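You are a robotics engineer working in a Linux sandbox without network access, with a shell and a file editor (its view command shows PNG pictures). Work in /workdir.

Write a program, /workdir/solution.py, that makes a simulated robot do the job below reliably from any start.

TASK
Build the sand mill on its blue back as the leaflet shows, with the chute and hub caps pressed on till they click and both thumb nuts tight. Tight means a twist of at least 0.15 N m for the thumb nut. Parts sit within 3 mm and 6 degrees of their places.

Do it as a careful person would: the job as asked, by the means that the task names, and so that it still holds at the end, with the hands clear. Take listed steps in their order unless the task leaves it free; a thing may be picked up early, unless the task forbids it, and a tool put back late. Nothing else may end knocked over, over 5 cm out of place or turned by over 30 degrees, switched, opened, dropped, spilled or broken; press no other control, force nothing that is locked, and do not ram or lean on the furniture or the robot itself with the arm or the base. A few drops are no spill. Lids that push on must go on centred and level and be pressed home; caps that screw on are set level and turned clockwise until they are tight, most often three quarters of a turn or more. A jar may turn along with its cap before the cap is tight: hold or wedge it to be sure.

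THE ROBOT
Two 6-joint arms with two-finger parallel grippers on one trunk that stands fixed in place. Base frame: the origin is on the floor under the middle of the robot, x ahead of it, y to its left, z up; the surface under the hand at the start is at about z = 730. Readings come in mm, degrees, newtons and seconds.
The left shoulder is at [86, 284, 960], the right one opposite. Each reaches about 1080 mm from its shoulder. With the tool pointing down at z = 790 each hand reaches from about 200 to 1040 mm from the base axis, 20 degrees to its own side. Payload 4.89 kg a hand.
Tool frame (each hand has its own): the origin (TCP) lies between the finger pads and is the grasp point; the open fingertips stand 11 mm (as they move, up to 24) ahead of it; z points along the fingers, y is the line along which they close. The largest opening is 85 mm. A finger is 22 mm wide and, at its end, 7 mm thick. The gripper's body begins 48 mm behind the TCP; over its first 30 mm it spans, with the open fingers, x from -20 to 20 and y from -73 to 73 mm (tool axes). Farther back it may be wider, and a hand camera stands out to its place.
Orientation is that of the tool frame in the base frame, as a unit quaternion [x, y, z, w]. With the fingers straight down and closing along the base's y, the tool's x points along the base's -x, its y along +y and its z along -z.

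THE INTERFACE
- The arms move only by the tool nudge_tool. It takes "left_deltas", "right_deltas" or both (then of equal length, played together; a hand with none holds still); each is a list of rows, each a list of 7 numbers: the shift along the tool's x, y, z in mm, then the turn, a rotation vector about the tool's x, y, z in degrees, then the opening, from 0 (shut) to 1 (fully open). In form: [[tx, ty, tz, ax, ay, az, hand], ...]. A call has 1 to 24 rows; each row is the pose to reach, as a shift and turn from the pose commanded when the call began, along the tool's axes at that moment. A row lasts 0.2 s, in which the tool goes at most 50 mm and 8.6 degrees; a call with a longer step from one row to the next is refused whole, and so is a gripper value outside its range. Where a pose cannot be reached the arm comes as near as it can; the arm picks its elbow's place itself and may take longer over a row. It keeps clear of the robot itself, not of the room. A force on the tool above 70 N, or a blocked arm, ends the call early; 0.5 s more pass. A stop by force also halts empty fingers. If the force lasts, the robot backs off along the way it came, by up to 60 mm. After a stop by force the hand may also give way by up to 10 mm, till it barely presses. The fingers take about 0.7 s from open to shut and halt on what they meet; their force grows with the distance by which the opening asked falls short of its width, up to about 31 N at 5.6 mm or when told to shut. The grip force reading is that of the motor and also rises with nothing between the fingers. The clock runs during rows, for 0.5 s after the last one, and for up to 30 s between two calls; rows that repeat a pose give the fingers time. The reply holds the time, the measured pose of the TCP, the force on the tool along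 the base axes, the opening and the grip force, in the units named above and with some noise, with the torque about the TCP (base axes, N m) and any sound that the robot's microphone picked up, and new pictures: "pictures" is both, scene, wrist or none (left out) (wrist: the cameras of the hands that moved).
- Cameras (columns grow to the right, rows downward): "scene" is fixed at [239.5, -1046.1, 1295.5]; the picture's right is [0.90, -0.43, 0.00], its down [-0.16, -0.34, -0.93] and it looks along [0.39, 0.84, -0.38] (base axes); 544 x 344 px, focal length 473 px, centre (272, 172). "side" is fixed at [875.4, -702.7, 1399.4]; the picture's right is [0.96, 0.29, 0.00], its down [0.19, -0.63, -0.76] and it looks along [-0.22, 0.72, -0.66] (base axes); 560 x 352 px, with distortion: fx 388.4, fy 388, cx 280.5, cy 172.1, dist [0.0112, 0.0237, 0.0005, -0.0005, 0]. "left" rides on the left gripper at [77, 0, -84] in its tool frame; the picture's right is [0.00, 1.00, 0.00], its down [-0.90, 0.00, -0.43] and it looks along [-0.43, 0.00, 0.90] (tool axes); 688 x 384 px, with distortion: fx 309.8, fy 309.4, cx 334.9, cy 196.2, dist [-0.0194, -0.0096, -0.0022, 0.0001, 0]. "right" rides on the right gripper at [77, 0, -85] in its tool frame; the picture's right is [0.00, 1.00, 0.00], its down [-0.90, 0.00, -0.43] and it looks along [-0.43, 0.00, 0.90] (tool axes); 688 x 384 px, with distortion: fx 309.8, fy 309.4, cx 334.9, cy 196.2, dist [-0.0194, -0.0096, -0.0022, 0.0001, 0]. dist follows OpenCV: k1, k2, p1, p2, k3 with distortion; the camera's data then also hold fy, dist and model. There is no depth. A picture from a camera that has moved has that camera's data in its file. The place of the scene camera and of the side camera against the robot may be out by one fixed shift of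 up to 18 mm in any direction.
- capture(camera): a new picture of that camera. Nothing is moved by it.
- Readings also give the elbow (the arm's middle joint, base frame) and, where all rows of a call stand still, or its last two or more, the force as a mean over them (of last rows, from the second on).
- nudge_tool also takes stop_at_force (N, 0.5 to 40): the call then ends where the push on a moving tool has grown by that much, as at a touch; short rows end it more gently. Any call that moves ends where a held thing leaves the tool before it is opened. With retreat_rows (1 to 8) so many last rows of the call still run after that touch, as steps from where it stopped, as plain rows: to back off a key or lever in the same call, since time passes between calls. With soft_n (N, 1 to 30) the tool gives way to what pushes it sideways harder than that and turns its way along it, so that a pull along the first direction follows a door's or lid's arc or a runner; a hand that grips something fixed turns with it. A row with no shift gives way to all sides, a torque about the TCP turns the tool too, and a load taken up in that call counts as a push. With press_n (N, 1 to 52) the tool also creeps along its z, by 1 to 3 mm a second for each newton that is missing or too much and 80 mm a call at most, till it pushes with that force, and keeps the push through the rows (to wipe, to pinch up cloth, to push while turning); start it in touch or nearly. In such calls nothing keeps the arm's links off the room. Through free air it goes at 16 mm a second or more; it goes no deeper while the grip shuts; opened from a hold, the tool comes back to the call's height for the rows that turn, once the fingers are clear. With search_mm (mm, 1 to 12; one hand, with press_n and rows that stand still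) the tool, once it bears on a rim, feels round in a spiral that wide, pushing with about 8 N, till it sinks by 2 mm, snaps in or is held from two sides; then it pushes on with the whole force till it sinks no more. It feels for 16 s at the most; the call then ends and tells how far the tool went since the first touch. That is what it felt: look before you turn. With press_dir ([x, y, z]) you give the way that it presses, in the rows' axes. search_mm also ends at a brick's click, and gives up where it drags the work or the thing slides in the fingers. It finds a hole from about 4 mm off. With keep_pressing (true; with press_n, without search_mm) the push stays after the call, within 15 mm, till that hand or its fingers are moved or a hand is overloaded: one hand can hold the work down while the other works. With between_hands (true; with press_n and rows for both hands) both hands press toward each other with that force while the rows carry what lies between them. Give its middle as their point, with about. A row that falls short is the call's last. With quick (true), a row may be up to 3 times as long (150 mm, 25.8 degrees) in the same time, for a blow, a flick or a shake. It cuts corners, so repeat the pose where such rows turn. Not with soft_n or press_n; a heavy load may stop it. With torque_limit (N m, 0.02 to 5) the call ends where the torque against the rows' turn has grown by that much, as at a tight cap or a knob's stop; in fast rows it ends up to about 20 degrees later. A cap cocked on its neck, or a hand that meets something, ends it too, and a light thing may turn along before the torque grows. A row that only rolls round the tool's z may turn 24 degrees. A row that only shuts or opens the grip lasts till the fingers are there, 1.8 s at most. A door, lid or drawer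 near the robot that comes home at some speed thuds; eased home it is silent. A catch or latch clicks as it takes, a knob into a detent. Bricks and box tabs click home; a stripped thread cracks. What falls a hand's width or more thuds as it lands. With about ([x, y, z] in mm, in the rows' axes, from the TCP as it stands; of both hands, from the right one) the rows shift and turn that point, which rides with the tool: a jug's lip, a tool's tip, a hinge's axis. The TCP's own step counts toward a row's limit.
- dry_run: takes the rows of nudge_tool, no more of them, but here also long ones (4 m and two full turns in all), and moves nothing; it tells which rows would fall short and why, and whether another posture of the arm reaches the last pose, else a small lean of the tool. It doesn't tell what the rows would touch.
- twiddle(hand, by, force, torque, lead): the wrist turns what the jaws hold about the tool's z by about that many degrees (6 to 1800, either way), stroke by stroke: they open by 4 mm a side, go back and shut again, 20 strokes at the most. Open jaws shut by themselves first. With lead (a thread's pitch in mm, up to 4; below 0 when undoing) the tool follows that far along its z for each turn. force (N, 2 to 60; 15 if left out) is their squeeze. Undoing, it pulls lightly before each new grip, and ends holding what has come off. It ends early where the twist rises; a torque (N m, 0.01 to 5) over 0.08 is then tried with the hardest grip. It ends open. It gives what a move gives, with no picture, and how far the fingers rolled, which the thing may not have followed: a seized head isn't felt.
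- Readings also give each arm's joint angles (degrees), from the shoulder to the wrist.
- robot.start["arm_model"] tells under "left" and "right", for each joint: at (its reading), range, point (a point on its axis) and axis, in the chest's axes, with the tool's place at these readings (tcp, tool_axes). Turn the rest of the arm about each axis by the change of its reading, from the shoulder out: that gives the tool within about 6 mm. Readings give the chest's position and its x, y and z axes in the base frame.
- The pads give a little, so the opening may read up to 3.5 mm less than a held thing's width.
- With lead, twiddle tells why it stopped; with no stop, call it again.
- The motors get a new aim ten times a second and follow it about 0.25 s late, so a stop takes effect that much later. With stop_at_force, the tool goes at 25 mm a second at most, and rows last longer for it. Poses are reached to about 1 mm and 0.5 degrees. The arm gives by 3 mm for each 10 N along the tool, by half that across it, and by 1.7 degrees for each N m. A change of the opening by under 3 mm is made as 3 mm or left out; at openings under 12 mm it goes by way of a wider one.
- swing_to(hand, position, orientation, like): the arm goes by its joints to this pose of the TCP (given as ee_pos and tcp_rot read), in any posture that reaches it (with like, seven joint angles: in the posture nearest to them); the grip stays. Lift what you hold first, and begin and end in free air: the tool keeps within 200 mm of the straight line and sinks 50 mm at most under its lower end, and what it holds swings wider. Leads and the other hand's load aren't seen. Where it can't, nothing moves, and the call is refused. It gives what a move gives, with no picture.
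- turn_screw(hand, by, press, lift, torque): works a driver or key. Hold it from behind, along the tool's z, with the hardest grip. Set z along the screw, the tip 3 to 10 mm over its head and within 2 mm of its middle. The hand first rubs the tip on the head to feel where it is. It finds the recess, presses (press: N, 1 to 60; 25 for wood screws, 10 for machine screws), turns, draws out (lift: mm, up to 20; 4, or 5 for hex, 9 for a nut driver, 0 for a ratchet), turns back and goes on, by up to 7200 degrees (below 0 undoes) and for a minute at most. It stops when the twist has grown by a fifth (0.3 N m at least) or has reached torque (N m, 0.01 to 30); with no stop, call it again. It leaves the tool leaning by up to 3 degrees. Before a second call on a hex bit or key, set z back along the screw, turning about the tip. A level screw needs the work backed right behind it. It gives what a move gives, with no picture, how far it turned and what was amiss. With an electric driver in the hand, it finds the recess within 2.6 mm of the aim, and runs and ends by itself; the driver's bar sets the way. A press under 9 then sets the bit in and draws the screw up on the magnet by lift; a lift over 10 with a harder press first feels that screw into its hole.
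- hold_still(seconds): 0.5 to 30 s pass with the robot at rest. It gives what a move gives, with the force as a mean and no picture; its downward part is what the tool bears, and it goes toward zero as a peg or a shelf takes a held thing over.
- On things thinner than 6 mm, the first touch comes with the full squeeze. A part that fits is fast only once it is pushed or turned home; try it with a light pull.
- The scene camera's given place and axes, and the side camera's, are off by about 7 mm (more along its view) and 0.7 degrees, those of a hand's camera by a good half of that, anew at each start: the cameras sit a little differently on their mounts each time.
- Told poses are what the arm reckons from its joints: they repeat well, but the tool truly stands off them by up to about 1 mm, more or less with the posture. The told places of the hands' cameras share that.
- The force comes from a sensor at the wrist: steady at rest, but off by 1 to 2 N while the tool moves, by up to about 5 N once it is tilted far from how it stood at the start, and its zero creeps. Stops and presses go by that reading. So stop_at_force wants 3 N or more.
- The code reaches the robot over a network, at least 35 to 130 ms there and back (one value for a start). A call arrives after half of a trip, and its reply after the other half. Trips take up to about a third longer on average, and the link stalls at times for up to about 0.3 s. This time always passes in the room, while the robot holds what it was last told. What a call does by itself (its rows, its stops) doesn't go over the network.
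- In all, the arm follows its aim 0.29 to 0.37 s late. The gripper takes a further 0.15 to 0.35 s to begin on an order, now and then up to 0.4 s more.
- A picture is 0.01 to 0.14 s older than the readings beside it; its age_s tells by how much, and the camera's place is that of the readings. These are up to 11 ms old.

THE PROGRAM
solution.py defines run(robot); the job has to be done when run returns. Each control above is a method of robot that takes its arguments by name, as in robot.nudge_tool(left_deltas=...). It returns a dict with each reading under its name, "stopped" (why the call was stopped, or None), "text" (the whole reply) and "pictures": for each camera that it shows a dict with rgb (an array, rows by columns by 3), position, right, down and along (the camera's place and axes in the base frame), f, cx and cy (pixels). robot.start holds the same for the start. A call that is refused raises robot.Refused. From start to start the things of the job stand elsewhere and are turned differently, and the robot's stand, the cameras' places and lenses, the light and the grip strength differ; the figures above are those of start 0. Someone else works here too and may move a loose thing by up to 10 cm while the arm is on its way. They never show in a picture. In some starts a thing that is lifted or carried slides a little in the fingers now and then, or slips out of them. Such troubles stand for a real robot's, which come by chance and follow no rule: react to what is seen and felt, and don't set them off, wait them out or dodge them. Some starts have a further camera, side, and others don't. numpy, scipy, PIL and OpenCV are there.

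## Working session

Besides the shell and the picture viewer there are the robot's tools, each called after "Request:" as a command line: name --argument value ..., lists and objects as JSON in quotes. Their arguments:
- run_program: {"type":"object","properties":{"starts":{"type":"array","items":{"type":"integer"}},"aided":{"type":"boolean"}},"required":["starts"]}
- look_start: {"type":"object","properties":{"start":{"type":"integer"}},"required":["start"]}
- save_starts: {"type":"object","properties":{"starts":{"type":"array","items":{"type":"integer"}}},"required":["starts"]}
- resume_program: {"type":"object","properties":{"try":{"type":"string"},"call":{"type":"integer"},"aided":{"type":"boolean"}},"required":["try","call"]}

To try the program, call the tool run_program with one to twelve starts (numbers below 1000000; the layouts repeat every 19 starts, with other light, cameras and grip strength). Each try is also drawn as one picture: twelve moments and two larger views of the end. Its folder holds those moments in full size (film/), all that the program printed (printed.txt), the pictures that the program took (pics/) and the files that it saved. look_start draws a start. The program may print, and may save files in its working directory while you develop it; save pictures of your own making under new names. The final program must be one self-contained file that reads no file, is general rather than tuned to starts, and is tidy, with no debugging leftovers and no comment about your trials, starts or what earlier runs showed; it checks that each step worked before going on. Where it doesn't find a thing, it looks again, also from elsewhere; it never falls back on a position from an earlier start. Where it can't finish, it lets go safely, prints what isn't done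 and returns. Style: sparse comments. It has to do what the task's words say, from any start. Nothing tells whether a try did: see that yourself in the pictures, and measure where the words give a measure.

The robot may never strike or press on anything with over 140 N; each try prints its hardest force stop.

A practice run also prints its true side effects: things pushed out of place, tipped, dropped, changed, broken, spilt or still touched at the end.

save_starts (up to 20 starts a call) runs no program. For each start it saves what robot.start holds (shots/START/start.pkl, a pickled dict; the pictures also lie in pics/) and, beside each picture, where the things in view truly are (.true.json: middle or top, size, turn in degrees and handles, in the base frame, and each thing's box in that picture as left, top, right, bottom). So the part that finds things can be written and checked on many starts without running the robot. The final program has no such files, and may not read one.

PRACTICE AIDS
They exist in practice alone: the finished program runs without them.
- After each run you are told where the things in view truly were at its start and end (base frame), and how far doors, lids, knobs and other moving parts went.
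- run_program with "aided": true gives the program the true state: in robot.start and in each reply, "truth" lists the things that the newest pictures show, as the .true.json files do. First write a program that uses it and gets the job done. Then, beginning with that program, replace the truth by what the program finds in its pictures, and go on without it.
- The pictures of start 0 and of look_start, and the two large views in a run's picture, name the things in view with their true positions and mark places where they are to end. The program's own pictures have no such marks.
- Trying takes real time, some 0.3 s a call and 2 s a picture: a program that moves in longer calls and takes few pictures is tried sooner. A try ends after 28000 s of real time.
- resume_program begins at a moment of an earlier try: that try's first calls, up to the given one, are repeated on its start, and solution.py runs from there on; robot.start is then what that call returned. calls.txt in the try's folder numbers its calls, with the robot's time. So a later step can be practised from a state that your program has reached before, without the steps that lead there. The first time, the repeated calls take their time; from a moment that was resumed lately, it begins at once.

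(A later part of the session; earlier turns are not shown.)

```bash
cd /workdir; cat src/80_job.py
```

```text
# The job.

TIGHT, FIRM = .15, .27  # N m: the least twist for a nut, and the one aimed for
ROLL = 165  # how far the wrist turns to either side
THREAD = 6  # how high over its seat a nut meets the thread
NUT_GRIP = 59.5  # the fingertips' height while they turn a nut, just over the bar's ribs
# Offsets with which to try a seat; the camera tells least along its view.
TRIES = ((0, 0), (0, 0), (1.1, 0), (-1.1, 0), (0, 1), (0, -1), (2.2, 0), (-2.2, 0))
# Rounds of views to search from: ahead of a tray's middle, outward of it, and the distance.
SEARCH = (((-40, 30, 320), (0, -170, 380)), ((-90, 50, 240), (60, 50, 250)),
          ((140, 40, 380), (-60, -160, 250), (40, -160, 280)))


class Trouble(Exception):
    """A step went wrong."""


class Missing(Trouble):
    """A search all round came to nothing."""


class Job:
    def __init__(self, robot):
        self.link = Link(robot)
        self.arms = [Arm(self.link, hand) for hand in HANDS]
        self.bench = self.busy = self.current = None
        self.todo, self.done, self.doubts = list(STEPS), [], []

    @property
    def back(self):
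        return self.bench.back

    # Getting about.

    def engage(self, arm):
        """Gives the arm the table to itself."""
        if self.busy is not arm:
            for other in self.arms:
                if other is not arm:
                    self.travel(other, other.station)
            self.busy = arm
        if not arm.calibrated:
            self.calibrate(arm)

    def travel(self, arm, goal):
        """Goes up and across to the goal, or to the lowest safe height over it."""
        load = arm.load
        start, end = overhead(arm.aim, load), overhead(goal, load)
        if start[2, 3] > arm.aim[2, 3] + 2:
            self.expect(arm, arm.move(start, 25))
        way = [overhead(pose, load) for pose in arm.line(arm.aim, end)]
        if self.bench and goal is not arm.station:
            passing, anyway = (self.bench.leaflet_gap(np.vstack([carry(pose, load) for pose in poses]))
                               for poses in (way, [start, end]))
            if passing < min(20, anyway - 3):
                self.travel(arm, arm.station)
                way = [overhead(pose, load) for pose in arm.line(arm.aim, end)]
        self.expect(arm, arm.follow(way))
        if norm(arm.pose[:3, 3] - end[:3, 3]) > 10:
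            raise Trouble(f'the {arm.hand} arm fell short')

    def expect(self, arm, stopped=None):
        """Raises Trouble if the hand has lost what it held, or if it was stopped."""
        if arm.held and arm.opening < arm.held.hold.least:
            part = self.release(arm)
            self.bench.lose(part)
            for socket in self.bench.loose('socket') * (part.kind == 'axle'):
                if norm(socket.pose[:2, 3] - part.pose[:2, 3]) < 10:
                    self.bench.forget(socket)
                    self.bench.things.append(Thing('stand', None, socket.pose))
            raise Trouble(f'the {part.kind} slipped out of the hand')
        if stopped:
            raise Trouble(f'the {arm.hand} arm was stopped: {stopped}')

    @staticmethod
    def release(arm):
        part, arm.held = arm.held, None
        part.pose, part.hand = arm.pose @ part.pose, None
        return part

    def lower(self, arm, goal, stride=5.):
        """A gentle move that has to meet nothing."""
        self.expect(arm, arm.move(goal, stride, rest=2, stop_at_force=5))

    def bear_down(self, arm, tool, force, **options):
        """Presses with the shut fingertips at that pose; returns whether that could be done."""
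        if not arm.is_free([overhead(tool, arm.load), tool]):
            return False
        arm.preset(0)
        self.travel(arm, tool)
        self.lower(arm, shift(z=8) @ tool)
        arm.move(shift(z=-6) @ tool, 2, stop_at_force=4)
        arm.press(force, **options)
        return True

    # Looking.

    def view(self, arm, target, distance, heading=0, lean=0):
        pose = arm.viewpoint(target, distance, heading, lean)
        if pose is None or self.bench and not self.bench.admits(arm, pose):
            return []
        if not arm.held:
            arm.preset(85)
        self.travel(arm, pose)
        return [arm.look()]

    def find_back(self):
        def looks():
            shots = self.link.robot.start['pictures']
            yield [arm.look() for arm in self.arms] + [Picture(shots[name]) for name in shots if name not in HANDS]
            for angle in (0, 25, -25, 50):
                target = carry(turn(z=angle), [750, 0, TABLE])
                arm = self.nearest(target)
                yield self.view(arm, target, 450)
                self.travel(arm, arm.station)
        for pictures in looks():
            found = [f for p in pictures for f in seek([p], 'back', 'blue', lambda point: [TABLE], [])]
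            score, back = max(found, key=lambda f: f[0], default=(0, None))
            if score > .85:
                self.bench = Bench(back)
                for arm, aside in zip(self.arms, (290, -290)):
                    facing = arm.facing(carry(self.bench.origin, [0, aside, 0]))
                    arm.station = flat(*arm.chain.base[:2], TABLE + 250, facing) @ shift(x=400) @ DOWN
                return
        raise Trouble('the blue back was not found')

    def nearest(self, point):
        return min(self.arms, key=lambda arm: arm.distance(point))

    def fit_back(self, pictures):
        return support(self.bench.fit_mill(pictures, {self.back: level(self.back)}, WIDE)['mill'], 60)

    def follow_back(self, arm, pictures):
        """Brings the back's pose up to date, and looks for it farther round if it has been moved."""
        back, last = self.back, self.back.pose
        if pictures and self.fit_back(pictures) > .65:
            return
        poses = [shift(x, y) @ last @ turn(z=yaw) for x in range(-120, 121, 30) for y in range(-120, 121, 30)
                 for yaw in (range(-45, 46, 15) if self.bench.built('axle') or arm.calibrated else (0, 180))]
        for distance, heading in ((280, 0), (380, 0), (320, 60), (320, -60)):
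            pictures, back.pose = self.view(arm, last[:3, 3], distance, heading), last
            if not pictures:
                continue
            if arm.calibrated and self.fit_back(pictures) > .7:
                return
            if (best_pose(pictures, back, [last] + poses, self.bench.scenery) > .7
                    and (self.fit_back(pictures) > .55 or not arm.calibrated)):
                return
        back.pose = last
        raise Trouble('the blue back is not to be seen')

    def calibrate(self, arm):
        """Finds how the camera sits on the hand, from several views of the back."""
        for least in (.75, .65, .55):
            before = self.back.pose
            self.follow_back(arm, [])
            target, poses = carry(self.back.pose, [0, 0, PLATE]), [before, self.back.pose, self.back.pose @ turn(z=180)]
            pictures = [arm.look()] + [picture for heading, lean in ((80, 0), (0, 20), (-80, 0))
                                       for picture in self.view(arm, target, 190, heading, lean)]
            if len(pictures) > 2 and self.bench.fit_mount(pictures, poses) > least:
                arm.mount, arm.calibrated = pictures[0].mount, True
                self.bench.views += pictures
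                return
        raise Trouble(f'the {arm.hand} camera could not be calibrated')

    def survey(self, places):
        """Takes stock from views of places (ahead, aside, distance) round where the back lay at first."""
        pictures = []
        for ahead, aside, distance in places:
            target = carry(self.bench.origin, [ahead, aside, 0])
            arm = self.nearest(carry(self.bench.origin, [0, np.sign(aside) * 290, 0]))
            self.engage(arm)
            pictures += self.view(arm, target, distance)
        self.bench.views += pictures
        self.bench.take_stock(pictures)

    def look_for(self, kind, colour, spot):
        """Looks round the spot for a part that may lie any way up."""
        bench, arm = self.bench, self.nearest(spot)
        ahead, aside, _ = carry(inv(bench.origin), spot)
        aside = np.clip(aside, bench.tray_place(-1)[1] - 50, bench.tray_place(1)[1] + 50)
        middle = carry(bench.origin, [min(ahead, 120), aside, 0])
        self.engage(arm)
        pictures = self.view(arm, middle, 330) + self.view(arm, middle, 330, np.copysign(100, aside))
        bench.take_stock(pictures)
        if not pictures or (kind, colour) not in bench.missing():
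            return
        for point in hints(pictures, kind, colour, spot, bench.scenery)[:5]:
            arm = self.nearest(point)
            self.engage(arm)
            close = [picture for heading, lean in ((0, 10), (110, 0), (-110, 0))
                     for picture in self.view(arm, point, 190, heading, lean)]
            if len(close) > 1:
                score, part = locate(close, kind, colour, point, bench.scenery)
                if score > .9:
                    bench.judge(part)
                    bench.things.append(part)
                    return

    def find_lost(self):
        while self.bench.lost:
            part = self.bench.lost[0]
            if (part.kind, part.colour) in self.bench.missing():
                self.look_for(part.kind, part.colour, part.centre)
            self.bench.lost.remove(part)

    def search(self, wanted):
        """Looks for what was lost, and then all round until what is wanted has turned up."""
        bench = self.bench
        self.find_lost()
        sides = (1, -1) if self.busy is self.arms[0] else (-1, 1)
        for places, side in itertools.product(SEARCH, sides):
            if wanted():
                return
            ahead, aside = bench.tray_place(side)
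            self.survey([(ahead + farther, aside + side * out, distance) for farther, out, distance in places])
        for place, part in itertools.product([(0, 0), *map(bench.tray_place, sides)], bench.missing()):
            if not wanted():
                self.look_for(*part, carry(bench.origin, [*place, 0]))

    # Taking a part.

    def choose(self, parts, goals):
        """The best of the parts, the arm for it and its plan; or None."""
        def planning(choice, bound):
            arm, part = choice
            if part.kind == 'stand':
                part = Thing('axle', None, part.pose)
                self.bench.forget(choice[1])
            cost, plan = plan_grip(self.bench, arm, part, goals, bound)
            if part is not choice[1]:
                self.bench.things.append(choice[1])
            return cost, (*choice, plan)
        far = [(arm, part, max(arm.distance(part.centre), arm.distance(goals[0][:3, 3])))
               for arm in self.arms for part in parts]
        return cheapest([(max(distance - 850, 0) / 12 + 2 * (arm is not self.busy), (arm, part))
                         for arm, part, distance in far if distance < 1120],
                        planning, 100 if parts[0].tumbled else 45)[1]

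    def inspect(self, arm, part, tool):
        """Looks at a loose part from above; returns whether it is there."""
        self.engage(arm)
        arm.preset(85)
        self.travel(arm, shift(z=60) @ tool)
        picture = arm.look()
        self.bench.take_stock([picture])
        if part not in self.bench.things:
            return False
        if self.bench.shows(picture, part):
            self.bench.trace_rim(picture, part)
            return True
        if part is self.back:
            self.follow_back(arm, [])
        else:
            self.bench.lose(part)
        return False

    def reach_for(self, arm, part, tool, opening):
        """Brings the open fingers down round the part, unless a last look shows that it has moved."""
        self.engage(arm)
        arm.preset(opening)
        top, planned = carry(part.pose, part.shape.corners)[:, 2].max(), part.pose
        height = max(top + 12 - carry(tool, arm.load)[:, 2].min(), 15)
        hover = shift(*height * (way_in(tool) if part.tumbled else UP)) @ tool
        self.travel(arm, hover)
        self.lower(arm, hover)
        if not part.tumbled:
            if not self.bench.shows(arm.look(), part):
                part.pose = planned
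                return False
            moved = untwist(inv(planned) @ part.pose)
            if norm(moved[:3]) > 3 or norm(moved[3:]) > 3 and part.kind in ('wheel', *HOLDS.keys() - PERIOD):
                return False
            tool = shift(*part.centre - carry(planned, part.shape.centre)) @ tool
        self.bench.tried += list(fingertips(tool, opening))
        if part.tumbled:
            return self.feel_for(arm, part, tool)
        self.lower(arm, tool)
        return norm(arm.pose[:3, 3] - tool[:3, 3]) < 1.8

    def feel_for(self, arm, part, tool):
        """Goes down round a tumbled part; round a lying axle, till the fingertips touch the floor."""
        if arm.move(shift(z=-3 * (part.kind == 'axle')) @ tool, 2.5, rest=2, stop_at_force=3):
            arm.touch_down()
        there = norm(arm.pose[:3, 3] - tool[:3, 3]) < (5 if part.kind == 'axle' else 2.5)
        if not there:
            self.bench.lose(part)
        return there

    def pick_up(self, choice, goals):
        """Grips the chosen part so that it can be set at one of the goals; returns the arm, grip and goal, or None."""
        arm, part, (tool, *_) = choice
        if not part.tumbled:
            choice = self.inspect(arm, part, tool) and self.choose([part], goals)
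        if choice:
            arm, _, (tool, grip, hold, goal) = choice
            if self.reach_for(arm, part, tool, hold.opening):
                self.grasp(arm, part, grip, hold)
                return arm, grip, goal
        return None

    def grasp(self, arm, part, grip, hold):
        arm.grip(0)
        if part.kind == 'stand':
            self.bench.forget(part)
            self.bench.things.append(Thing('socket', None, part.pose))
            part = Thing('axle', None, part.pose)
            self.bench.things.append(part)
        if not arm.holds(hold):
            arm.grip(hold.opening)
            if part is not self.back:
                self.bench.lose(part)
            raise Trouble(f'the {part.kind} was not gripped')
        self.bench.tried = []
        if part is not self.back:
            part.home = arm.pose @ inv(grip) if part.tumbled else part.pose
            part.pose = part.grip = inv(grip)
            arm.held, part.hand, part.hold, part.taker = part, arm.hand, hold, arm
            self.expect(arm, arm.rise(20, 8))

    def fetch(self, kind, colour, seat):
        """Takes a part for that seat, a fallen one first, and returns it."""
        for _ in range(10):
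            self.search(lambda: self.bench.supply(kind, colour))
            parts = self.bench.supply(kind, colour)
            parts = [part for part in parts if part.tumbled or part.kind == 'axle'][:1] or parts
            if not parts:
                raise Missing(f'the {kind} was not found')
< truncated lines 331-433 >
...m, self.back.pose[:3, 3], 260))
            if norm(untwist(inv(way[-1]) @ self.back.pose)) < 12:
                return

    # Building a part in.

    def target(self, kind, seat):
        """Where the seat is; the caps go by the bar, which has some play."""
        if kind == 'cap':
            return self.bench.built('bar')[0].pose @ shift(z=-SLEEVE_TOP) @ seat
        return self.back.pose @ seat

    def line_up(self, arm):
        """Fits the held part and the mill to one picture; returns whether the mill is seen."""
        picture, last = arm.look(), self.back.pose
        self.fit_held(arm, picture)
        if support(self.bench.fit_mill([picture], {self.back: freedom([2, 2, 0, 0, 0, 1])})['mill'], 40) > .6:
            return True
        self.back.pose = last
        return self.fit_back([picture]) > .65

    def gauge(self, arm):
        """Touches the top of the boss with the held axle, to learn how far that sticks out."""
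        part = arm.held
        tool = self.back.pose @ shift(x=5, z=ENTRY['axle']) @ part.goal @ inv(part.grip)
        self.travel(arm, tool)
        if arm.move(shift(z=-8) @ tool, 3, stop_at_force=4):
            self.expect(arm)
            arm.press(3)
            part.pose = part.grip = part.grip @ shift(z=tool[2, 3] - arm.pose[2, 3])
            arm.ease()
        self.expect(arm, arm.rise(12))

    def insert(self, arm, doubtful):
        """Lowers the held part onto its seat. `doubtful` says that it may have slid in the fingers."""
        part = arm.held

        def target():
            return self.target(part.kind, part.goal)

        def over(height):
            turned = turn(z=yaw_of(inv(target()) @ tool @ part.pose) * (part.kind in PERIOD))
            return shift(z=height) @ target() @ turned @ inv(part.pose)

        def standoff():
            return (arm.pose @ part.pose)[2, 3] - target()[2, 3]

        def seated():
            self.expect(arm)
            if self.line_up(arm):
                error = inv(target()) @ arm.pose @ part.pose
                return norm(error[:2, 3]) < 2.5 and standoff() < STANDOFF.get(part.kind, 3) and tilt_of(error) < 6

        tool, entry, found = target() @ inv(part.pose), ENTRY[part.kind], False
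        for attempt, (ahead, aside) in enumerate(TRIES):
            if not found:
                self.travel(arm, over(entry + 5))
                picture = arm.look()
                self.fit_held(arm, picture)
                self.follow_back(arm, [picture])
                self.travel(arm, over(entry + 5))
            if part.kind == 'axle' and attempt == (0 if doubtful else 1):
                self.gauge(arm)
            self.lower(arm, over(entry + 5))
            found = self.line_up(arm)
            if found and norm(arm.pose[:3, 3] - over(entry + 5)[:3, 3]) > 1:
                self.lower(arm, over(entry + 5))
                found = self.line_up(arm)
            if not found:
                continue
            offset = shift(*carry(turn(z=yaw_of(arm.aim @ DOWN)), [ahead, aside, 0]))
            self.expect(arm, arm.move(offset @ over(entry + 3), rest=2))
            idle = arm.force[2]
            heights = np.r_[np.arange(entry + 1, max(entry - 14, -3), -2), np.arange(entry - 16, -3, -4), -3]
            if arm.follow([offset @ over(height) for height in heights], stop_at_force=5) and part.kind == 'nut':
                arm.touch_down()
            if seated():
                return
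            self.expect(arm, arm.move(shift(z=entry + 5 - standoff()) @ arm.aim, 5, rest=2))
            if arm.force[2] < idle - 2 and part.kind in STANDOFF:  # it has caught, and the mill hangs on it
                return arm.touch_down()
        raise Trouble(f'the {part.kind} did not go onto its seat')

    def click_in(self, arm, forces):
        """Presses ever harder until a click is heard."""
        before = self.link.clicks
        for force in forces:
            if self.link.clicks <= before:
                arm.press(force, rest=5)

    def push_home(self, part):
        """Presses on top of a seated part with the shut fingers."""
        poses = [(cost + awkwardness(arm, tool) + (arm is not self.busy), arm, tool)
                 for arm in self.arms for cost, tool in bearing_on(self.bench, arm, part, (0, 15, 30, 45))]
        for _, arm, tool in sorted(poses, key=lambda pose: pose[0])[:12]:
            self.engage(arm)
            if self.bear_down(arm, tool, 4):
                self.click_in(arm, (20, 32))
                arm.ease()
                return self.expect(arm, arm.rise(20))
        raise Trouble(f'the {part.kind} cannot be pressed on')

    def secure(self):
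        """While a click is owing, goes over the chute and the caps, the newest first. A cap may have come off."""
        steps = [(step, part) for step, part in self.done if part.kind in CLICKING]
        for step, part in steps[::-1] * 2:
            if self.link.clicks >= len(steps):
                return
            if part.kind == 'cap' and not self.confirm(part):
                self.done.remove((step, part))
                return self.todo.insert(0, step)
            self.push_home(part)
        if self.link.clicks < len(steps):
            self.doubts.append(f'a click was not heard after pressing on the {steps[-1][1].kind}')
            self.link.clicks = len(steps)

    def confirm(self, part):
        """Whether a part that has left the hand is seen on its seat, from one side or another."""
        arm, seat = part.taker, inv(self.back.pose) @ self.target(part.kind, part.goal)
        self.bench.seat(part, shift(z=THREAD * (part.kind == 'nut')) @ seat)
        self.engage(arm)
        arm.preset(85)
        for heading in (None, 70, -70)[part.kind == 'axle':]:
            if heading:
                pictures = self.view(arm, part.centre, 150, heading)
            else:
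                self.travel(arm, shift(z=25) @ arm.aim)
                pictures = [arm.look()]
            if not pictures:
                continue
            self.follow_back(arm, pictures)
            seated = self.back.pose @ part.seat
            poses = spun(seated, part.kind, 8)[:8] if part.kind == 'wheel' else [part.pose]
            edges = best_fit(pictures, part, poses, freedom([1, 1, 1, 1, 1, 2]), self.bench.scenery)
            error = inv(seated) @ part.pose
            if edges > .6 and norm(error[:2, 3]) < 2.5 and error[2, 3] < 2.5:
                if part.kind in ('wheel', 'bar'):
                    part.seat = part.local
                return True
        part.local, part.base = self.back.pose @ part.seat, None
        self.bench.lose(part)
        return False

    def build_in(self, kind, colour, seat):
        """Returns the part. One from an earlier attempt may still be in the hand, or have dropped onto the seat."""
        part = self.current
        landed = part and not part.hand and norm((part.pose - self.target(kind, seat))[:2, 3]) < 10
        if not (landed and self.confirm(part)):
            held = bool(part and part.hand)
            if not held:
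                self.current = None
                part = self.current = self.fetch(kind, colour, seat)
            self.insert(part.taker, held or part.tumbled)
            if kind in CLICKING:
                self.click_in(part.taker, (14, 22))
            self.let_go(part.taker)
            if not self.confirm(part):
                raise Trouble(f'the {kind} is not on its seat')
        self.current = None
        return part

    # The thumb nuts.

    def over_nut(self, arm, nut, wrist):
        """The upright pose for turning the nut, with the wrist at that angle."""
        tool = flat(*nut.pose[:2, 3], TABLE + NUT_GRIP + fingertip(26), arm.facing(nut.centre)) @ DOWN
        q = arm.chain.solve(tool)
        return None if q is None else tool @ turn(z=wrist - arm.sense * q[-1])

    def turners(self, nut):
        """The arms that can turn the nut, the one at work first."""
        able = [arm for arm in self.arms if arm.distance(nut.centre) < 905]
        if not able:
            raise Trouble('the nut is out of reach')
        return sorted(able, key=lambda arm: arm is not self.busy)

    def find_nut(self, arm, nut, wrist):
        """Brings the open hand over the nut and measures how high on its post that is."""
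        self.engage(arm)
        arm.preset(HOLDS['nut'].opening)
        self.travel(arm, self.over_nut(arm, nut, wrist))
        self.follow_back(arm, [arm.look()])
        self.travel(arm, self.over_nut(arm, nut, wrist))
        self.lower(arm, shift(z=18) @ self.over_nut(arm, nut, wrist))
        picture, post = arm.look(), nut.seat[:2, 3]
        self.bench.fit_mill([picture], {self.back: level(self.back, 1)})
        poses = [self.back.pose @ shift(*post, BAR_TOP + height) for height in range(0, 11, 2)]
        if best_fit([picture], nut, poses, freedom(PLAY['nut']), self.bench.scenery) > .5:
            nut.seat = shift(*post, nut.local[2, 3])
        nut.local = nut.seat

    def grip_nut(self, arm, nut, wrist):
        self.lower(arm, self.over_nut(arm, nut, wrist), 4)
        arm.grip(0)
        if not arm.holds(HOLDS['nut']):
            arm.grip(HOLDS['nut'].opening)
            raise Trouble('the nut was not gripped')

    def run_down(self, nut):
        """Spins the nut down its post, stroke by stroke, until it meets the bar."""
        arm = self.turners(nut)[0]
        self.find_nut(arm, nut, -ROLL)
        for _ in range(14):
            self.grip_nut(arm, nut, -ROLL)
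            snug = arm.press(8, 2 * ROLL, 23.5 if nut.seat[2, 3] > BAR_TOP + 2.3 else 8, rest=1, torque_limit=.09)
            nut.seat = shift(z=-PITCH * (arm.wrist + ROLL) / 360) @ nut.seat
            if snug and nut.seat[2, 3] > BAR_TOP + 3:
                arm.press(4, -ROLL - arm.wrist, 12, rest=1)
            arm.ease()
            arm.grip(HOLDS['nut'].opening)
            if snug:
                self.find_nut(arm, nut, arm.wrist)
                if nut.seat[2, 3] < BAR_TOP + 1.8:
                    self.bench.seat(self.bench.built('bar')[0], shift(z=SLEEVE_TOP))
                    return
                self.lower(arm, self.over_nut(arm, nut, arm.wrist), 4)
            self.expect(arm, arm.roll(-ROLL - arm.wrist))
        raise Trouble('the nut did not run down')

    def plan_hold(self, nut):
        """An arm and its wrist's angle for tightening the nut, the other arm, and its poses for holding the mill."""
        other = next(t for t in self.bench.built('nut') if t is not nut)
        for arm in sorted(self.turners(nut), key=lambda arm: arm.distance(nut.centre) - arm.distance(other.centre)):
            helper = self.arms[arm is self.arms[0]]
            wrist = min(range(-ROLL, ROLL - 90, 15), key=lambda wrist: self.over_nut(
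                arm, nut, wrist + 30)[:3, 0] @ (other.centre - nut.centre))
            busy = np.vstack([arm.bulk(self.over_nut(arm, nut, wrist + more)) for more in (0, 45, 90)])
            holds = plan_rest(self.bench, helper, other, busy)
            if holds:
                return arm, wrist, helper, [inv(self.back.pose) @ tool for tool in holds]
        return self.turners(nut)[0], -ROLL, None, []

    def nip_up(self, arm, force, zero):
        """Turns on in small steps for as long as the twist grows; returns the greatest twist."""
        twists, last = [0], min(arm.wrist + 90, ROLL)
        while arm.wrist < last and twists[-1] < FIRM and (len(twists) < 5 or twists[-1] > twists[-5] + .02):
            arm.press(force, np.clip((FIRM - twists[-1]) / .012, 6, 15), 4, rest=2)
            twists.append(arm.twist - zero)
        arm.ease()
        return max(twists)

    def tighten(self, nut):
        twists = []
        for attempt in range(3):
            arm, wrist, helper, holds = self.plan_hold(nut)
            self.find_nut(arm, nut, wrist + 5 * attempt)
            idle = arm.twist
            self.grip_nut(arm, nut, wrist + 5 * attempt)
            idle = (idle + arm.twist) / 2
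            held = any(self.bear_down(helper, self.back.pose @ tool, 10, keep_pressing=True) for tool in holds[:12])
            twists.append(self.nip_up(arm, 5 if held else 15, idle))
            arm.grip(HOLDS['nut'].opening)
            if held:
                helper.ease()
                self.travel(helper, helper.station)
            self.expect(arm, arm.rise(25))
            if twists[-1] > TIGHT + (.06 if held else .03):
                return
        if max(twists) < TIGHT:
            raise Trouble('the nut did not get tight')
        self.doubts.append(f'a nut took a twist of only {max(twists):.2f} N m')

    # The whole.

    def recover(self, put_back):
        """Takes the hands up, after putting back what is held if that is asked for."""
        self.busy = None
        for arm in self.arms:
            arm.ease()
            if not arm.held and not arm.order:
                arm.grip(arm.opening + 12)
            self.travel(arm, arm.aim)
        for arm in self.arms:
            if arm.held:
                self.engage(arm)
                if put_back or arm.held is not self.current:
                    self.set_down(arm, arm.held.home)

    def persist(self, step, *arguments):
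        for attempt in itertools.count(1):
            try:
                return step(*arguments)
            except (Trouble, self.link.robot.Refused) as trouble:
                if attempt >= (3 if isinstance(trouble, Missing) else 8):
                    raise
                print(f'Trying again: {trouble}.')
            for _ in range(2):
                with contextlib.suppress(Trouble):
                    self.recover(attempt % 2 == 0 and arguments[:1] != ('axle',))
                    break

    def prepare(self):
        self.persist(self.find_back)
        self.persist(self.survey, [(-45, -290, 330), (0, -120, 380), (0, 120, 380), (-25, 290, 330)])
        self.persist(self.search, lambda: not self.bench.missing())
        self.persist(self.place_back)

    def build(self):
        while self.todo:
            part = self.persist(self.build_in, *self.todo[0])
            if part.kind == 'nut':
                nuts = self.bench.built('nut')
                self.persist(self.run_down, part)
                for nut in nuts * (len(nuts) == len(POSTS)):
                    self.persist(self.tighten, nut)
            self.done.append((self.todo.pop(0), part))
            self.persist(self.secure)

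    def withdraw(self):
        self.recover(True)
        for arm in self.arms:
            arm.preset(85)
            self.travel(arm, arm.station)


def run(robot):
    job = Job(robot)
    try:
        job.prepare()
        job.build()
    except (Trouble, robot.Refused) as trouble:
        print(f'Gave up: {trouble}. Not done: ' + ', '.join(step[0] for step in job.todo) + '.')
    with contextlib.suppress(Trouble, robot.Refused):
        job.withdraw()
    for doubt in job.doubts:
        print(f'Not sure: {doubt}.')
```

```bash
cd /workdir; sed -n 325,440p src/80_job.py; cat src/60_bench.py
```

```text
        for _ in range(10):
            self.search(lambda: self.bench.supply(kind, colour))
            parts = self.bench.supply(kind, colour)
            parts = [part for part in parts if part.tumbled or part.kind == 'axle'][:1] or parts
            if not parts:
                raise Missing(f'the {kind} was not found')
            target = shift(z=STANDOFF.get(kind, 0) / 2) @ self.target(kind, seat)
            choice = not parts[0].perched and self.choose(parts, spun(target, kind))
            if not choice:
                self.make_way(parts[0], target)
                continue
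            taken = self.pick_up(choice, spun(target, kind))
            if taken:
                arm, _, goal = taken
                arm.held.goal = seat @ inv(target) @ goal
                return arm.held
        raise Trouble(f'the {kind} could not be taken')

    def fit_held(self, arm, picture):
        """Finds how the part lies between the fingers. An axle's mirror shank shows too little to follow it far."""
        part, start = arm.held, arm.held.grip
        pads = shift(z=fingertip(arm.opening) - 8)

        def fit(poses, spread, steps=NEAR):
            edges = best_fit([picture], part, poses, freedom(spread, inv(start) @ pads), self.bench.scenery, steps)
            return edges, part.pose
        if part.kind == 'axle':
            fit([start], [.6, .4, .5, .2, 1.5 if part.tumbled else .2, 0], NEAR[1:])
            return
        if part.kind == 'wheel':
            edges, pose = fit([start @ turn(z=yaw) for yaw in range(-24, 25, 8)], [1, .5, .7, .7, 1.5, 3])
        elif part.kind in PERIOD:
            edges, pose = fit([start], [.45, .5, .9, .7, 2.5, 1.5])
        else:
            edges, pose = fit([start], [1.5, .8, 1.5, 1, 2.5, 2], WIDE)
        if edges < (.58 if part.kind in ('nut', 'cap') else .68):
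            slid = [shift(*-drop * arm.pose[2, :3] * [1, 0, 1]) @ pads @ turn(y=angle) @ inv(pads) @ start
                    for drop, angle in itertools.product((0, 3, 6, 10), (0, -8, 8, -16, 16))]
            other = fit(slid, [.6, .5, 1.5, .7, 4, 2])
            edges, pose = other if other[0] > edges + .12 else (edges, pose)
        between_pads = untwist(inv(pads) @ pose @ inv(start) @ pads) * [1, 0, 1, 0, 1, 1]
        part.pose, part.grip = pose, pads @ twist(between_pads) @ inv(pads) @ start

    def let_go(self, arm):
        arm.ease()
        arm.grip(self.release(arm).hold.opening)
        self.expect(arm, arm.rise(25))

    def set_down(self, arm, goal):
        part = arm.held
        self.travel(arm, goal @ inv(part.pose))
        self.fit_held(arm, arm.look())
        tool = goal @ inv(part.pose)
        self.travel(arm, tool)
        arm.move(shift(z=-1 - DROP * part.tumbled) @ tool, 5, stop_at_force=4)
        self.expect(arm)
        self.let_go(arm)
        part.pose = shift(*(part.pose - goal)[:2, 3]) @ goal
        if part.tumbled:
            self.bench.lose(part)

    def put_aside(self, part, goals):
        """Moves the part to one of the goals; returns whether there was a way to."""
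        choice = goals and self.choose([part], goals)
        taken = choice and self.pick_up(choice, goals)
        if taken:
            arm, _, goal = taken
            self.set_down(arm, goal)
        return bool(choice)

    def make_way(self, part, goal):
        """Moves a part that cannot go straight to its goal to a handier spot, or else a neighbour that hems it in.

        A tumbled part is set upright, or at first on its side."""
        skin = carry(part.pose, part.shape.skin)
        gaps = {t: cKDTree(skin).query(carry(t.pose, t.shape.skin))[0].min() for t in self.bench.movable}
        for thing in sorted((t for t in gaps if gaps[t] < 45), key=gaps.get):
            arm = self.nearest(goal[:3, 3] if thing is part else thing.centre)
            for rest in rests(thing):
                if self.put_aside(thing, free_spots(self.bench, thing, arm, skin, rest)):
                    return
        arm = self.nearest(part.centre)
        self.engage(arm)
        for picture in self.view(arm, part.centre, 150):
            self.bench.trace_rim(picture, part)
            if part.tumbled or not self.bench.shows(picture, part):
                self.bench.lose(part)
        raise Trouble(f'the {part.kind} cannot be taken to its place')

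    def place_back(self):
        """Slides the back to where the arms reach all its seats."""
        for _ in range(8):
            self.find_lost()
            way, blocking = plan_site(self.bench, self.arms)
            if blocking:
                part, swept = blocking[0], np.vstack([carry(pose, self.back.shape.skin) for pose in way[::2] + way[-1:]])
                if self.put_aside(part, free_spots(self.bench, part, self.nearest(part.centre), swept)):
                    continue
            choice = way and not blocking and self.choose([self.back], way[-1:])
            if not choice:
                return
            taken = self.pick_up(choice, way[-1:])
            if not taken:
                continue
            arm, grip, _ = taken
            arm.follow([pose @ grip for pose in way], stop_at_force=12)
            self.back.pose = flat(*(arm.pose @ inv(grip))[:2, 3], TABLE, yaw_of(arm.pose @ inv(grip)))
            arm.grip(HOLDS['back'].opening)
            self.follow_back(arm, self.view(arm, self.back.pose[:3, 3], 260))
            if norm(untwist(inv(way[-1]) @ self.back.pose)) < 12:
                return

    # Building a part in.

    def target(self, kind, seat):
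        """Where the seat is; the caps go by the bar, which has some play."""


# What is known of the table and the things on it.

class Bench:
    """`origin` is where the back lay at first; its x points away from the robot.

    `lost` holds the parts to be looked for, `tried` the places of the fingertips in grips that came to nothing."""

    def __init__(self, back):
        self.back, self.things, self.lost, self.views, self.tried = back, [back], [], [], []
        self.origin = flat(*back.pose[:3, 3], bearing(back.centre))

    def loose(self, kind, colour=None):
        return [t for t in self.things
                if t.kind == kind and colour in (None, t.colour) and not t.base and not t.hand]

    def supply(self, kind, colour):
        return self.loose(kind, colour) + self.loose('stand') * (kind == 'axle')

    def built(self, kind):
        return [t for t in self.things if t.kind == kind and t.base]

    @property
    def movable(self):
        return [t for t in self.things if t.kind in HOLDS and t is not self.back and not t.base and not t.hand]

    @property
    def scenery(self):
        return [t for t in self.things if t.kind not in ('tray', 'rails')]

    def floor(self, point):
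        for thing in [self.back] + self.loose('tray'):
            if thing.shape.solids[0].gap(at_height(carry(inv(thing.pose), [point])[:, :2], 2))[0] < 0:
                return TABLE + (PLATE if thing is self.back else TRAY_FLOOR)
        return TABLE

    def floors(self, kind, point):
        """The heights at which a part may lie there; the cross bar has rails on its tray."""
        floor = self.floor(point)
        return [floor + RAILS] * (kind == 'bar' and floor == TABLE + TRAY_FLOOR) + [floor]

    def seat(self, part, seat):
        part.base, part.local, part.seat = self.back, seat, seat
        self.things += [part] * (part not in self.things)
        self.lost = [t for t in self.lost if t is not part]

    def fit_mill(self, pictures, free, steps=NEAR):
        """Fits the back together with the parts on it; returns the traces."""
        for part in self.things:
            if part.base:
                part.local = part.seat
                if part.kind in PLAY and part not in free:
                    free = {**free, part: freedom(PLAY[part.kind], shift(POSTS[0][0] * (part.kind == 'bar')))}
        traces = refine(pictures, free, self.scenery, steps)
        traces['mill'] = [t for body in free for t in traces[body] if not body.hand]
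        return traces

    def fit_mount(self, pictures, poses):
        """Fits the back and the camera's place on the hand to several views; returns the worst view's support."""
        tools, told = [p.tool for p in pictures], pictures[0].mount

        def fit(mount, pose):
            self.back.pose = pose
            for picture, tool in zip(pictures, tools):
                picture.tool, picture.mount = tool, mount
            traces = refine(pictures, {self.back: level(self.back, 5)}, self.scenery, ((16, 8), (12, 6)) + WIDE,
                            mount=freedom([4, 4, 10, .5, .5, .5]))[self.back]
            return [support([trace]) for trace in traces], pictures[0].mount, self.back.pose
        results = [fit(told @ shift(z=depth), pose) for depth in (0, 11, -11) for pose in poses]
        return min(fit(*max(results, key=lambda r: sum(r[0]))[1:])[0], default=0)

    def skins(self, skip=None):
        return np.vstack([carry(t.pose, t.shape.skin) for t in self.things if t is not skip and not t.hand])

    def room(self, tool, opening, skins):
        """How far the hand at that pose stays from the things and, counted threefold, from the floor."""
        hand = whole_hand(opening)
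        points = carry(inv(tool), skins)
        points = points[((points > hand.low - 10) & (points < hand.high + 10)).all(1)]
        corners = carry(tool, hand.corners)
        lowest = corners[corners[:, 2].argmin()]
        return min(hand.gap(points).min(initial=10), 3 * (lowest[2] - self.floor(lowest)))

    def tray_place(self, side):
        """Where the tray on that side lies, ahead and aside."""
        places = [carry(inv(self.origin), tray.centre)[:2] for tray in self.loose('tray')]
        return next((place for place in places if place[1] * side > 0), (0, 290 * side))

    def within(self, points, outward):
        """Whether the points lie no farther than that to the outside of the trays' middles."""
        aside = carry(inv(self.origin), points)[..., 1]
        return self.tray_place(-1)[1] - outward < aside.min() and aside.max() < self.tray_place(1)[1] + outward

    def leaflet_gap(self, points):
        behind = box(0, 200, -210, 210, 0, 297)
        return min([behind.gap(carry(inv(t.pose), points)).min() for t in self.loose('leaflet')] + [np.inf])

    def admits(self, arm, tool):
        """Whether the arm's wrist stays over the place of work, and clear of the table and what is on it."""
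        balls = arm.bulk(tool)
        balls = balls[(balls[:, 3] > 0) & (abs(norm(balls[:, :3] - tool[:3, 3]) - 265) < 65), :3]
        ahead, _, height = carry(inv(self.origin), balls).T
        if (not self.within(balls, 325 - LINK) or ahead.max() + LINK > 300 or height.min() < LINK + 15
                or self.leaflet_gap(balls) < LINK + 10):
            return False
        return all(t.shape.gap(carry(inv(t.pose), balls)).min() > LINK + 5 for t in self.things if not t.hand
                   and height.min() < LINK + 70 and norm(balls - t.centre).min() < LINK + t.shape.size + 5)

    def missing(self):
        """The kinds and colours of parts that are neither built in nor known to lie somewhere."""
        known = [('axle' if t.kind == 'stand' else t.kind, t.colour) for t in self.things]
        wanted = [step[:2] for step in STEPS]
        return [part for part in dict.fromkeys(wanted) if known.count(part) < wanted.count(part)]

    def forget(self, thing):
        self.things = [t for t in self.things if t is not thing]

    def lose(self, thing):
        """Forgets a thing; a part is noted, to be looked for where it was last."""
        self.forget(thing)
        if thing.kind != 'tray':
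            self.lost.append(Thing('axle', None, thing.pose) if thing.kind == 'stand' else thing)

    def judge(self, part):
        """Works out how a part that was found again rests, and sets it flat on its floor if it nearly is."""
        kind, floors = part.kind, self.floors(part.kind, part.centre)
        if kind in FLIPS and part.pose[2, 2] < 0:
            part.pose = part.pose @ FLIPS[kind]
        if PERIOD.get(kind) == 15:
            part.pose = part.pose @ turn(z=bearing(part.pose[2]))
        floor = min(floors, key=lambda floor: abs(floor - part.pose[2, 3]))
        part.tumbled = bool(tilt_of(part.pose) > 3.5 or abs(part.pose[2, 3] - floor) > 3)
        part.perched = part.tumbled and kind != 'bar'
        if not part.tumbled:
            part.pose = resting(part.shape, np.eye(4), [*part.centre[:2], floor], yaw_of(part.pose))
        elif kind == 'axle':
            ends, gap = carry(part.pose, [(0, 0, 0), part.shape.high * UP]), part.centre[2] - floor - 3
            part.perched = abs(gap) > 3.5 or any(self.floor(end) != floor for end in ends)
            part.pose = shift(z=-min(gap, 0) if part.perched else -gap) @ part.pose

    def add(self, found, least, most):
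        for score, thing in found:
            same = [t for t in self.things if (t.kind, t.colour) == (thing.kind, thing.colour)]
            taken = any(norm(t.centre - thing.centre) < .75 * max(t.shape.size, thing.shape.size)
                        for t in self.things if t.colour == thing.colour and not t.hand)
            if score > least and len(same) < most and not taken:
                self.things.append(thing)

    def in_view(self, picture, thing):
        eye, points = picture.camera[:3, 3], carry(thing.pose, thing.shape.skin[::5])
        clear = picture.inside(picture.pixels(points))
        if clear.mean() < .7 or norm(thing.centre - eye) > 400 + thing.shape.size:
            return False
        for other in self.scenery:
            if other is not thing and not other.hand and thing.kind != 'tray':
                clear &= ~other.shape.hides(carry(inv(other.pose), points), carry(inv(other.pose), eye), 0)
        _, shown, whole, _, _ = overlap(picture, thing)
        return clear.mean() > .7 and shown > .5 * whole > 60

    def check(self, pictures):
        """Follows loose things that have shifted a little, and forgets those that are gone."""
        for thing in list(self.things):
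            if not thing.colour or thing.base or thing.hand or thing.kind in ('back', 'leaflet'):
                continue
            showing, before = [p for p in pictures if self.in_view(p, thing)], thing.pose
            if not showing or likeness(showing, thing) > (.8 if thing.kind == 'tray' else .55):
                continue
            if best_pose(showing, thing, [before], self.scenery) < SURE:
                edges = best_fit(showing, thing, [before], level(thing), self.scenery)
                thing.pose = before
                if likeness(showing, thing) < (.6 if thing.kind == 'tray' else .2) and edges < .65:
                    self.lose(thing)
            if thing.kind == 'tray' and (thing not in self.things or norm(before - thing.pose)[:2].max() > 6):
                for fitting in self.loose('stand') + self.loose('socket') + self.loose('rails'):
                    if norm(fitting.pose[:2, 3] - before[:2, 3]) < thing.shape.size:
                        self.forget(fitting)

    def shows(self, picture, part):
        """Fits a loose part to a close picture; returns whether it is there."""
        if part.kind == 'stand':
            best_fit([picture], part, around(part.pose, 3), level(part, 1.5), self.scenery)
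            trace = Trace(picture, part, self.scenery + picture.own, 2)
            upper = trace.points[:, 2] > SOCKET_TOP + 1
            socket, axle = (trace.hits()[among].sum() / max(among.sum(), 12) for among in (~upper, upper))
            if socket > .6 and axle < .3:
                self.things.append(Thing('socket', None, part.pose))
            return socket + axle > 1.1 and axle >= .3
        if part.kind == 'axle':
            return best_fit([picture], part, [part.pose], level(part, .6), self.scenery) > .4
        free = level(part, 3, *((1, 2) if part.kind == 'bar' else (0, 0)))
        edges = best_fit([picture], part, [part.pose], free, self.scenery, WIDE[1:])
        if edges < .8:
            edges = best_fit([picture], part, around(part.pose, 1.5), free, self.scenery, NEAR[1:])
        return edges > .75 or edges > .45 and merit(part, likeness([picture], part), edges) > SURE - .1

    def trace_rim(self, picture, part):
        """Brings the pose of a tray up to date where its rim runs close by the part."""
        for tray in self.loose('tray'):
            if norm(carry(tray.pose, tray.shape.skin) - part.centre).min() < part.shape.size + 25:
                rim = Body(RIM, tray.pose)
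                if best_fit([picture], rim, around(tray.pose, 2.5), level(rim), self.scenery) > .7:
                    tray.pose = rim.pose

    def take_stock(self, pictures):
        if not pictures:
            return
        self.check(pictures)
        middle = self.origin[:3, 3]
        if not self.loose('leaflet') and pictures[0] in self.views:
            leaflet = Thing('leaflet', 'grey')
            poses = [self.origin @ flat(far, aside, 0, yaw) @ turn(y=27) for far in range(90, 300, 18)
                     for aside in range(-150, 151, 50) for yaw in range(-32, 33, 8)]
            self.add([(best_pose(self.views, leaflet, poses, [self.back]), leaflet)], .9, 1)
        if len(self.loose('tray')) < 2:
            self.add(seek_pale(pictures, 'tray', 'grey', lambda point: [TABLE], self.scenery, middle), 1, 2)
        for kind, colour in self.missing():
            count = [step[:2] for step in STEPS].count((kind, colour))
            known = pictures, kind, colour, functools.partial(self.floors, kind), self.scenery
            if colour and not any((t.kind, t.colour) == (kind, colour) for t in self.lost):
                self.add(seek_pale(*known, middle) if kind == 'bar' else seek(*known), SURE, count)
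            for tray in self.loose('tray') * (kind == 'axle'):
                stands = count - sum(t.kind == kind for t in self.things)
                self.add(seek_stands(pictures, tray, self.scenery), .125, stands)
        for bar in self.loose('bar'):
            if not (self.loose('rails') or bar.tumbled) and bar.pose[2, 3] > TABLE + TRAY_FLOOR + RAILS / 2:
                self.things.append(Thing('rails', None, flat(*bar.pose[:2, 3], TABLE + TRAY_FLOOR, yaw_of(bar.pose))))

    def open_ground(self, cell=5):
        """A function that tells how far points on the table are from its edge, and from the nearest tray."""
        corner = self.back.pose[:2, 3] - 450
        xy = corner + cell * np.stack(np.meshgrid(*[np.arange(900 // cell)] * 2, indexing='ij'), -1)
        points = at_height(xy.reshape(-1, 2), TABLE)
        wood, other = np.zeros((2, *xy.shape[:2]))
        for picture in self.views:
            seen = carry(inv(picture.camera), points).reshape(*xy.shape[:2], 3)
            uv = picture.project(seen)
            valid = picture.inside(uv) & (seen[..., 2] > 50)
            shown, open_view = (picture.sample(m.astype(np.float32), uv) * valid for m in colours(picture, 'wood'))
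            wood, other = wood + shown, other + open_view - shown
        table, taken = (wood > .5) & (wood > 2 * other), np.zeros(wood.shape, bool)
        for thing in self.things:
            if not thing.hand and not thing.base and thing.kind != 'leaflet':
                low, high = thing.shape.low, thing.shape.high
                local = carry(inv(thing.pose), at_height(points[:, :2], thing.centre[2]))
                gap = (abs(local - (low + high) / 2) - (high - low) / 2).max(1).reshape(wood.shape)
                table |= gap < 12
                taken |= (gap < cell / 2) & (thing.kind == 'tray')
        table = cv2.morphologyEx(table.astype(np.uint8), cv2.MORPH_CLOSE, np.ones((5, 5)))
        fields = np.stack([cell * cv2.distanceTransform(m.astype(np.uint8), cv2.DIST_L2, 5) for m in (table, ~taken)])

        def gaps(points):
            index = np.clip(np.round((points[..., :2] - corner) / cell).astype(int), 0, len(table) - 1)
            return fields[:, index[..., 0], index[..., 1]]
        return gaps
```

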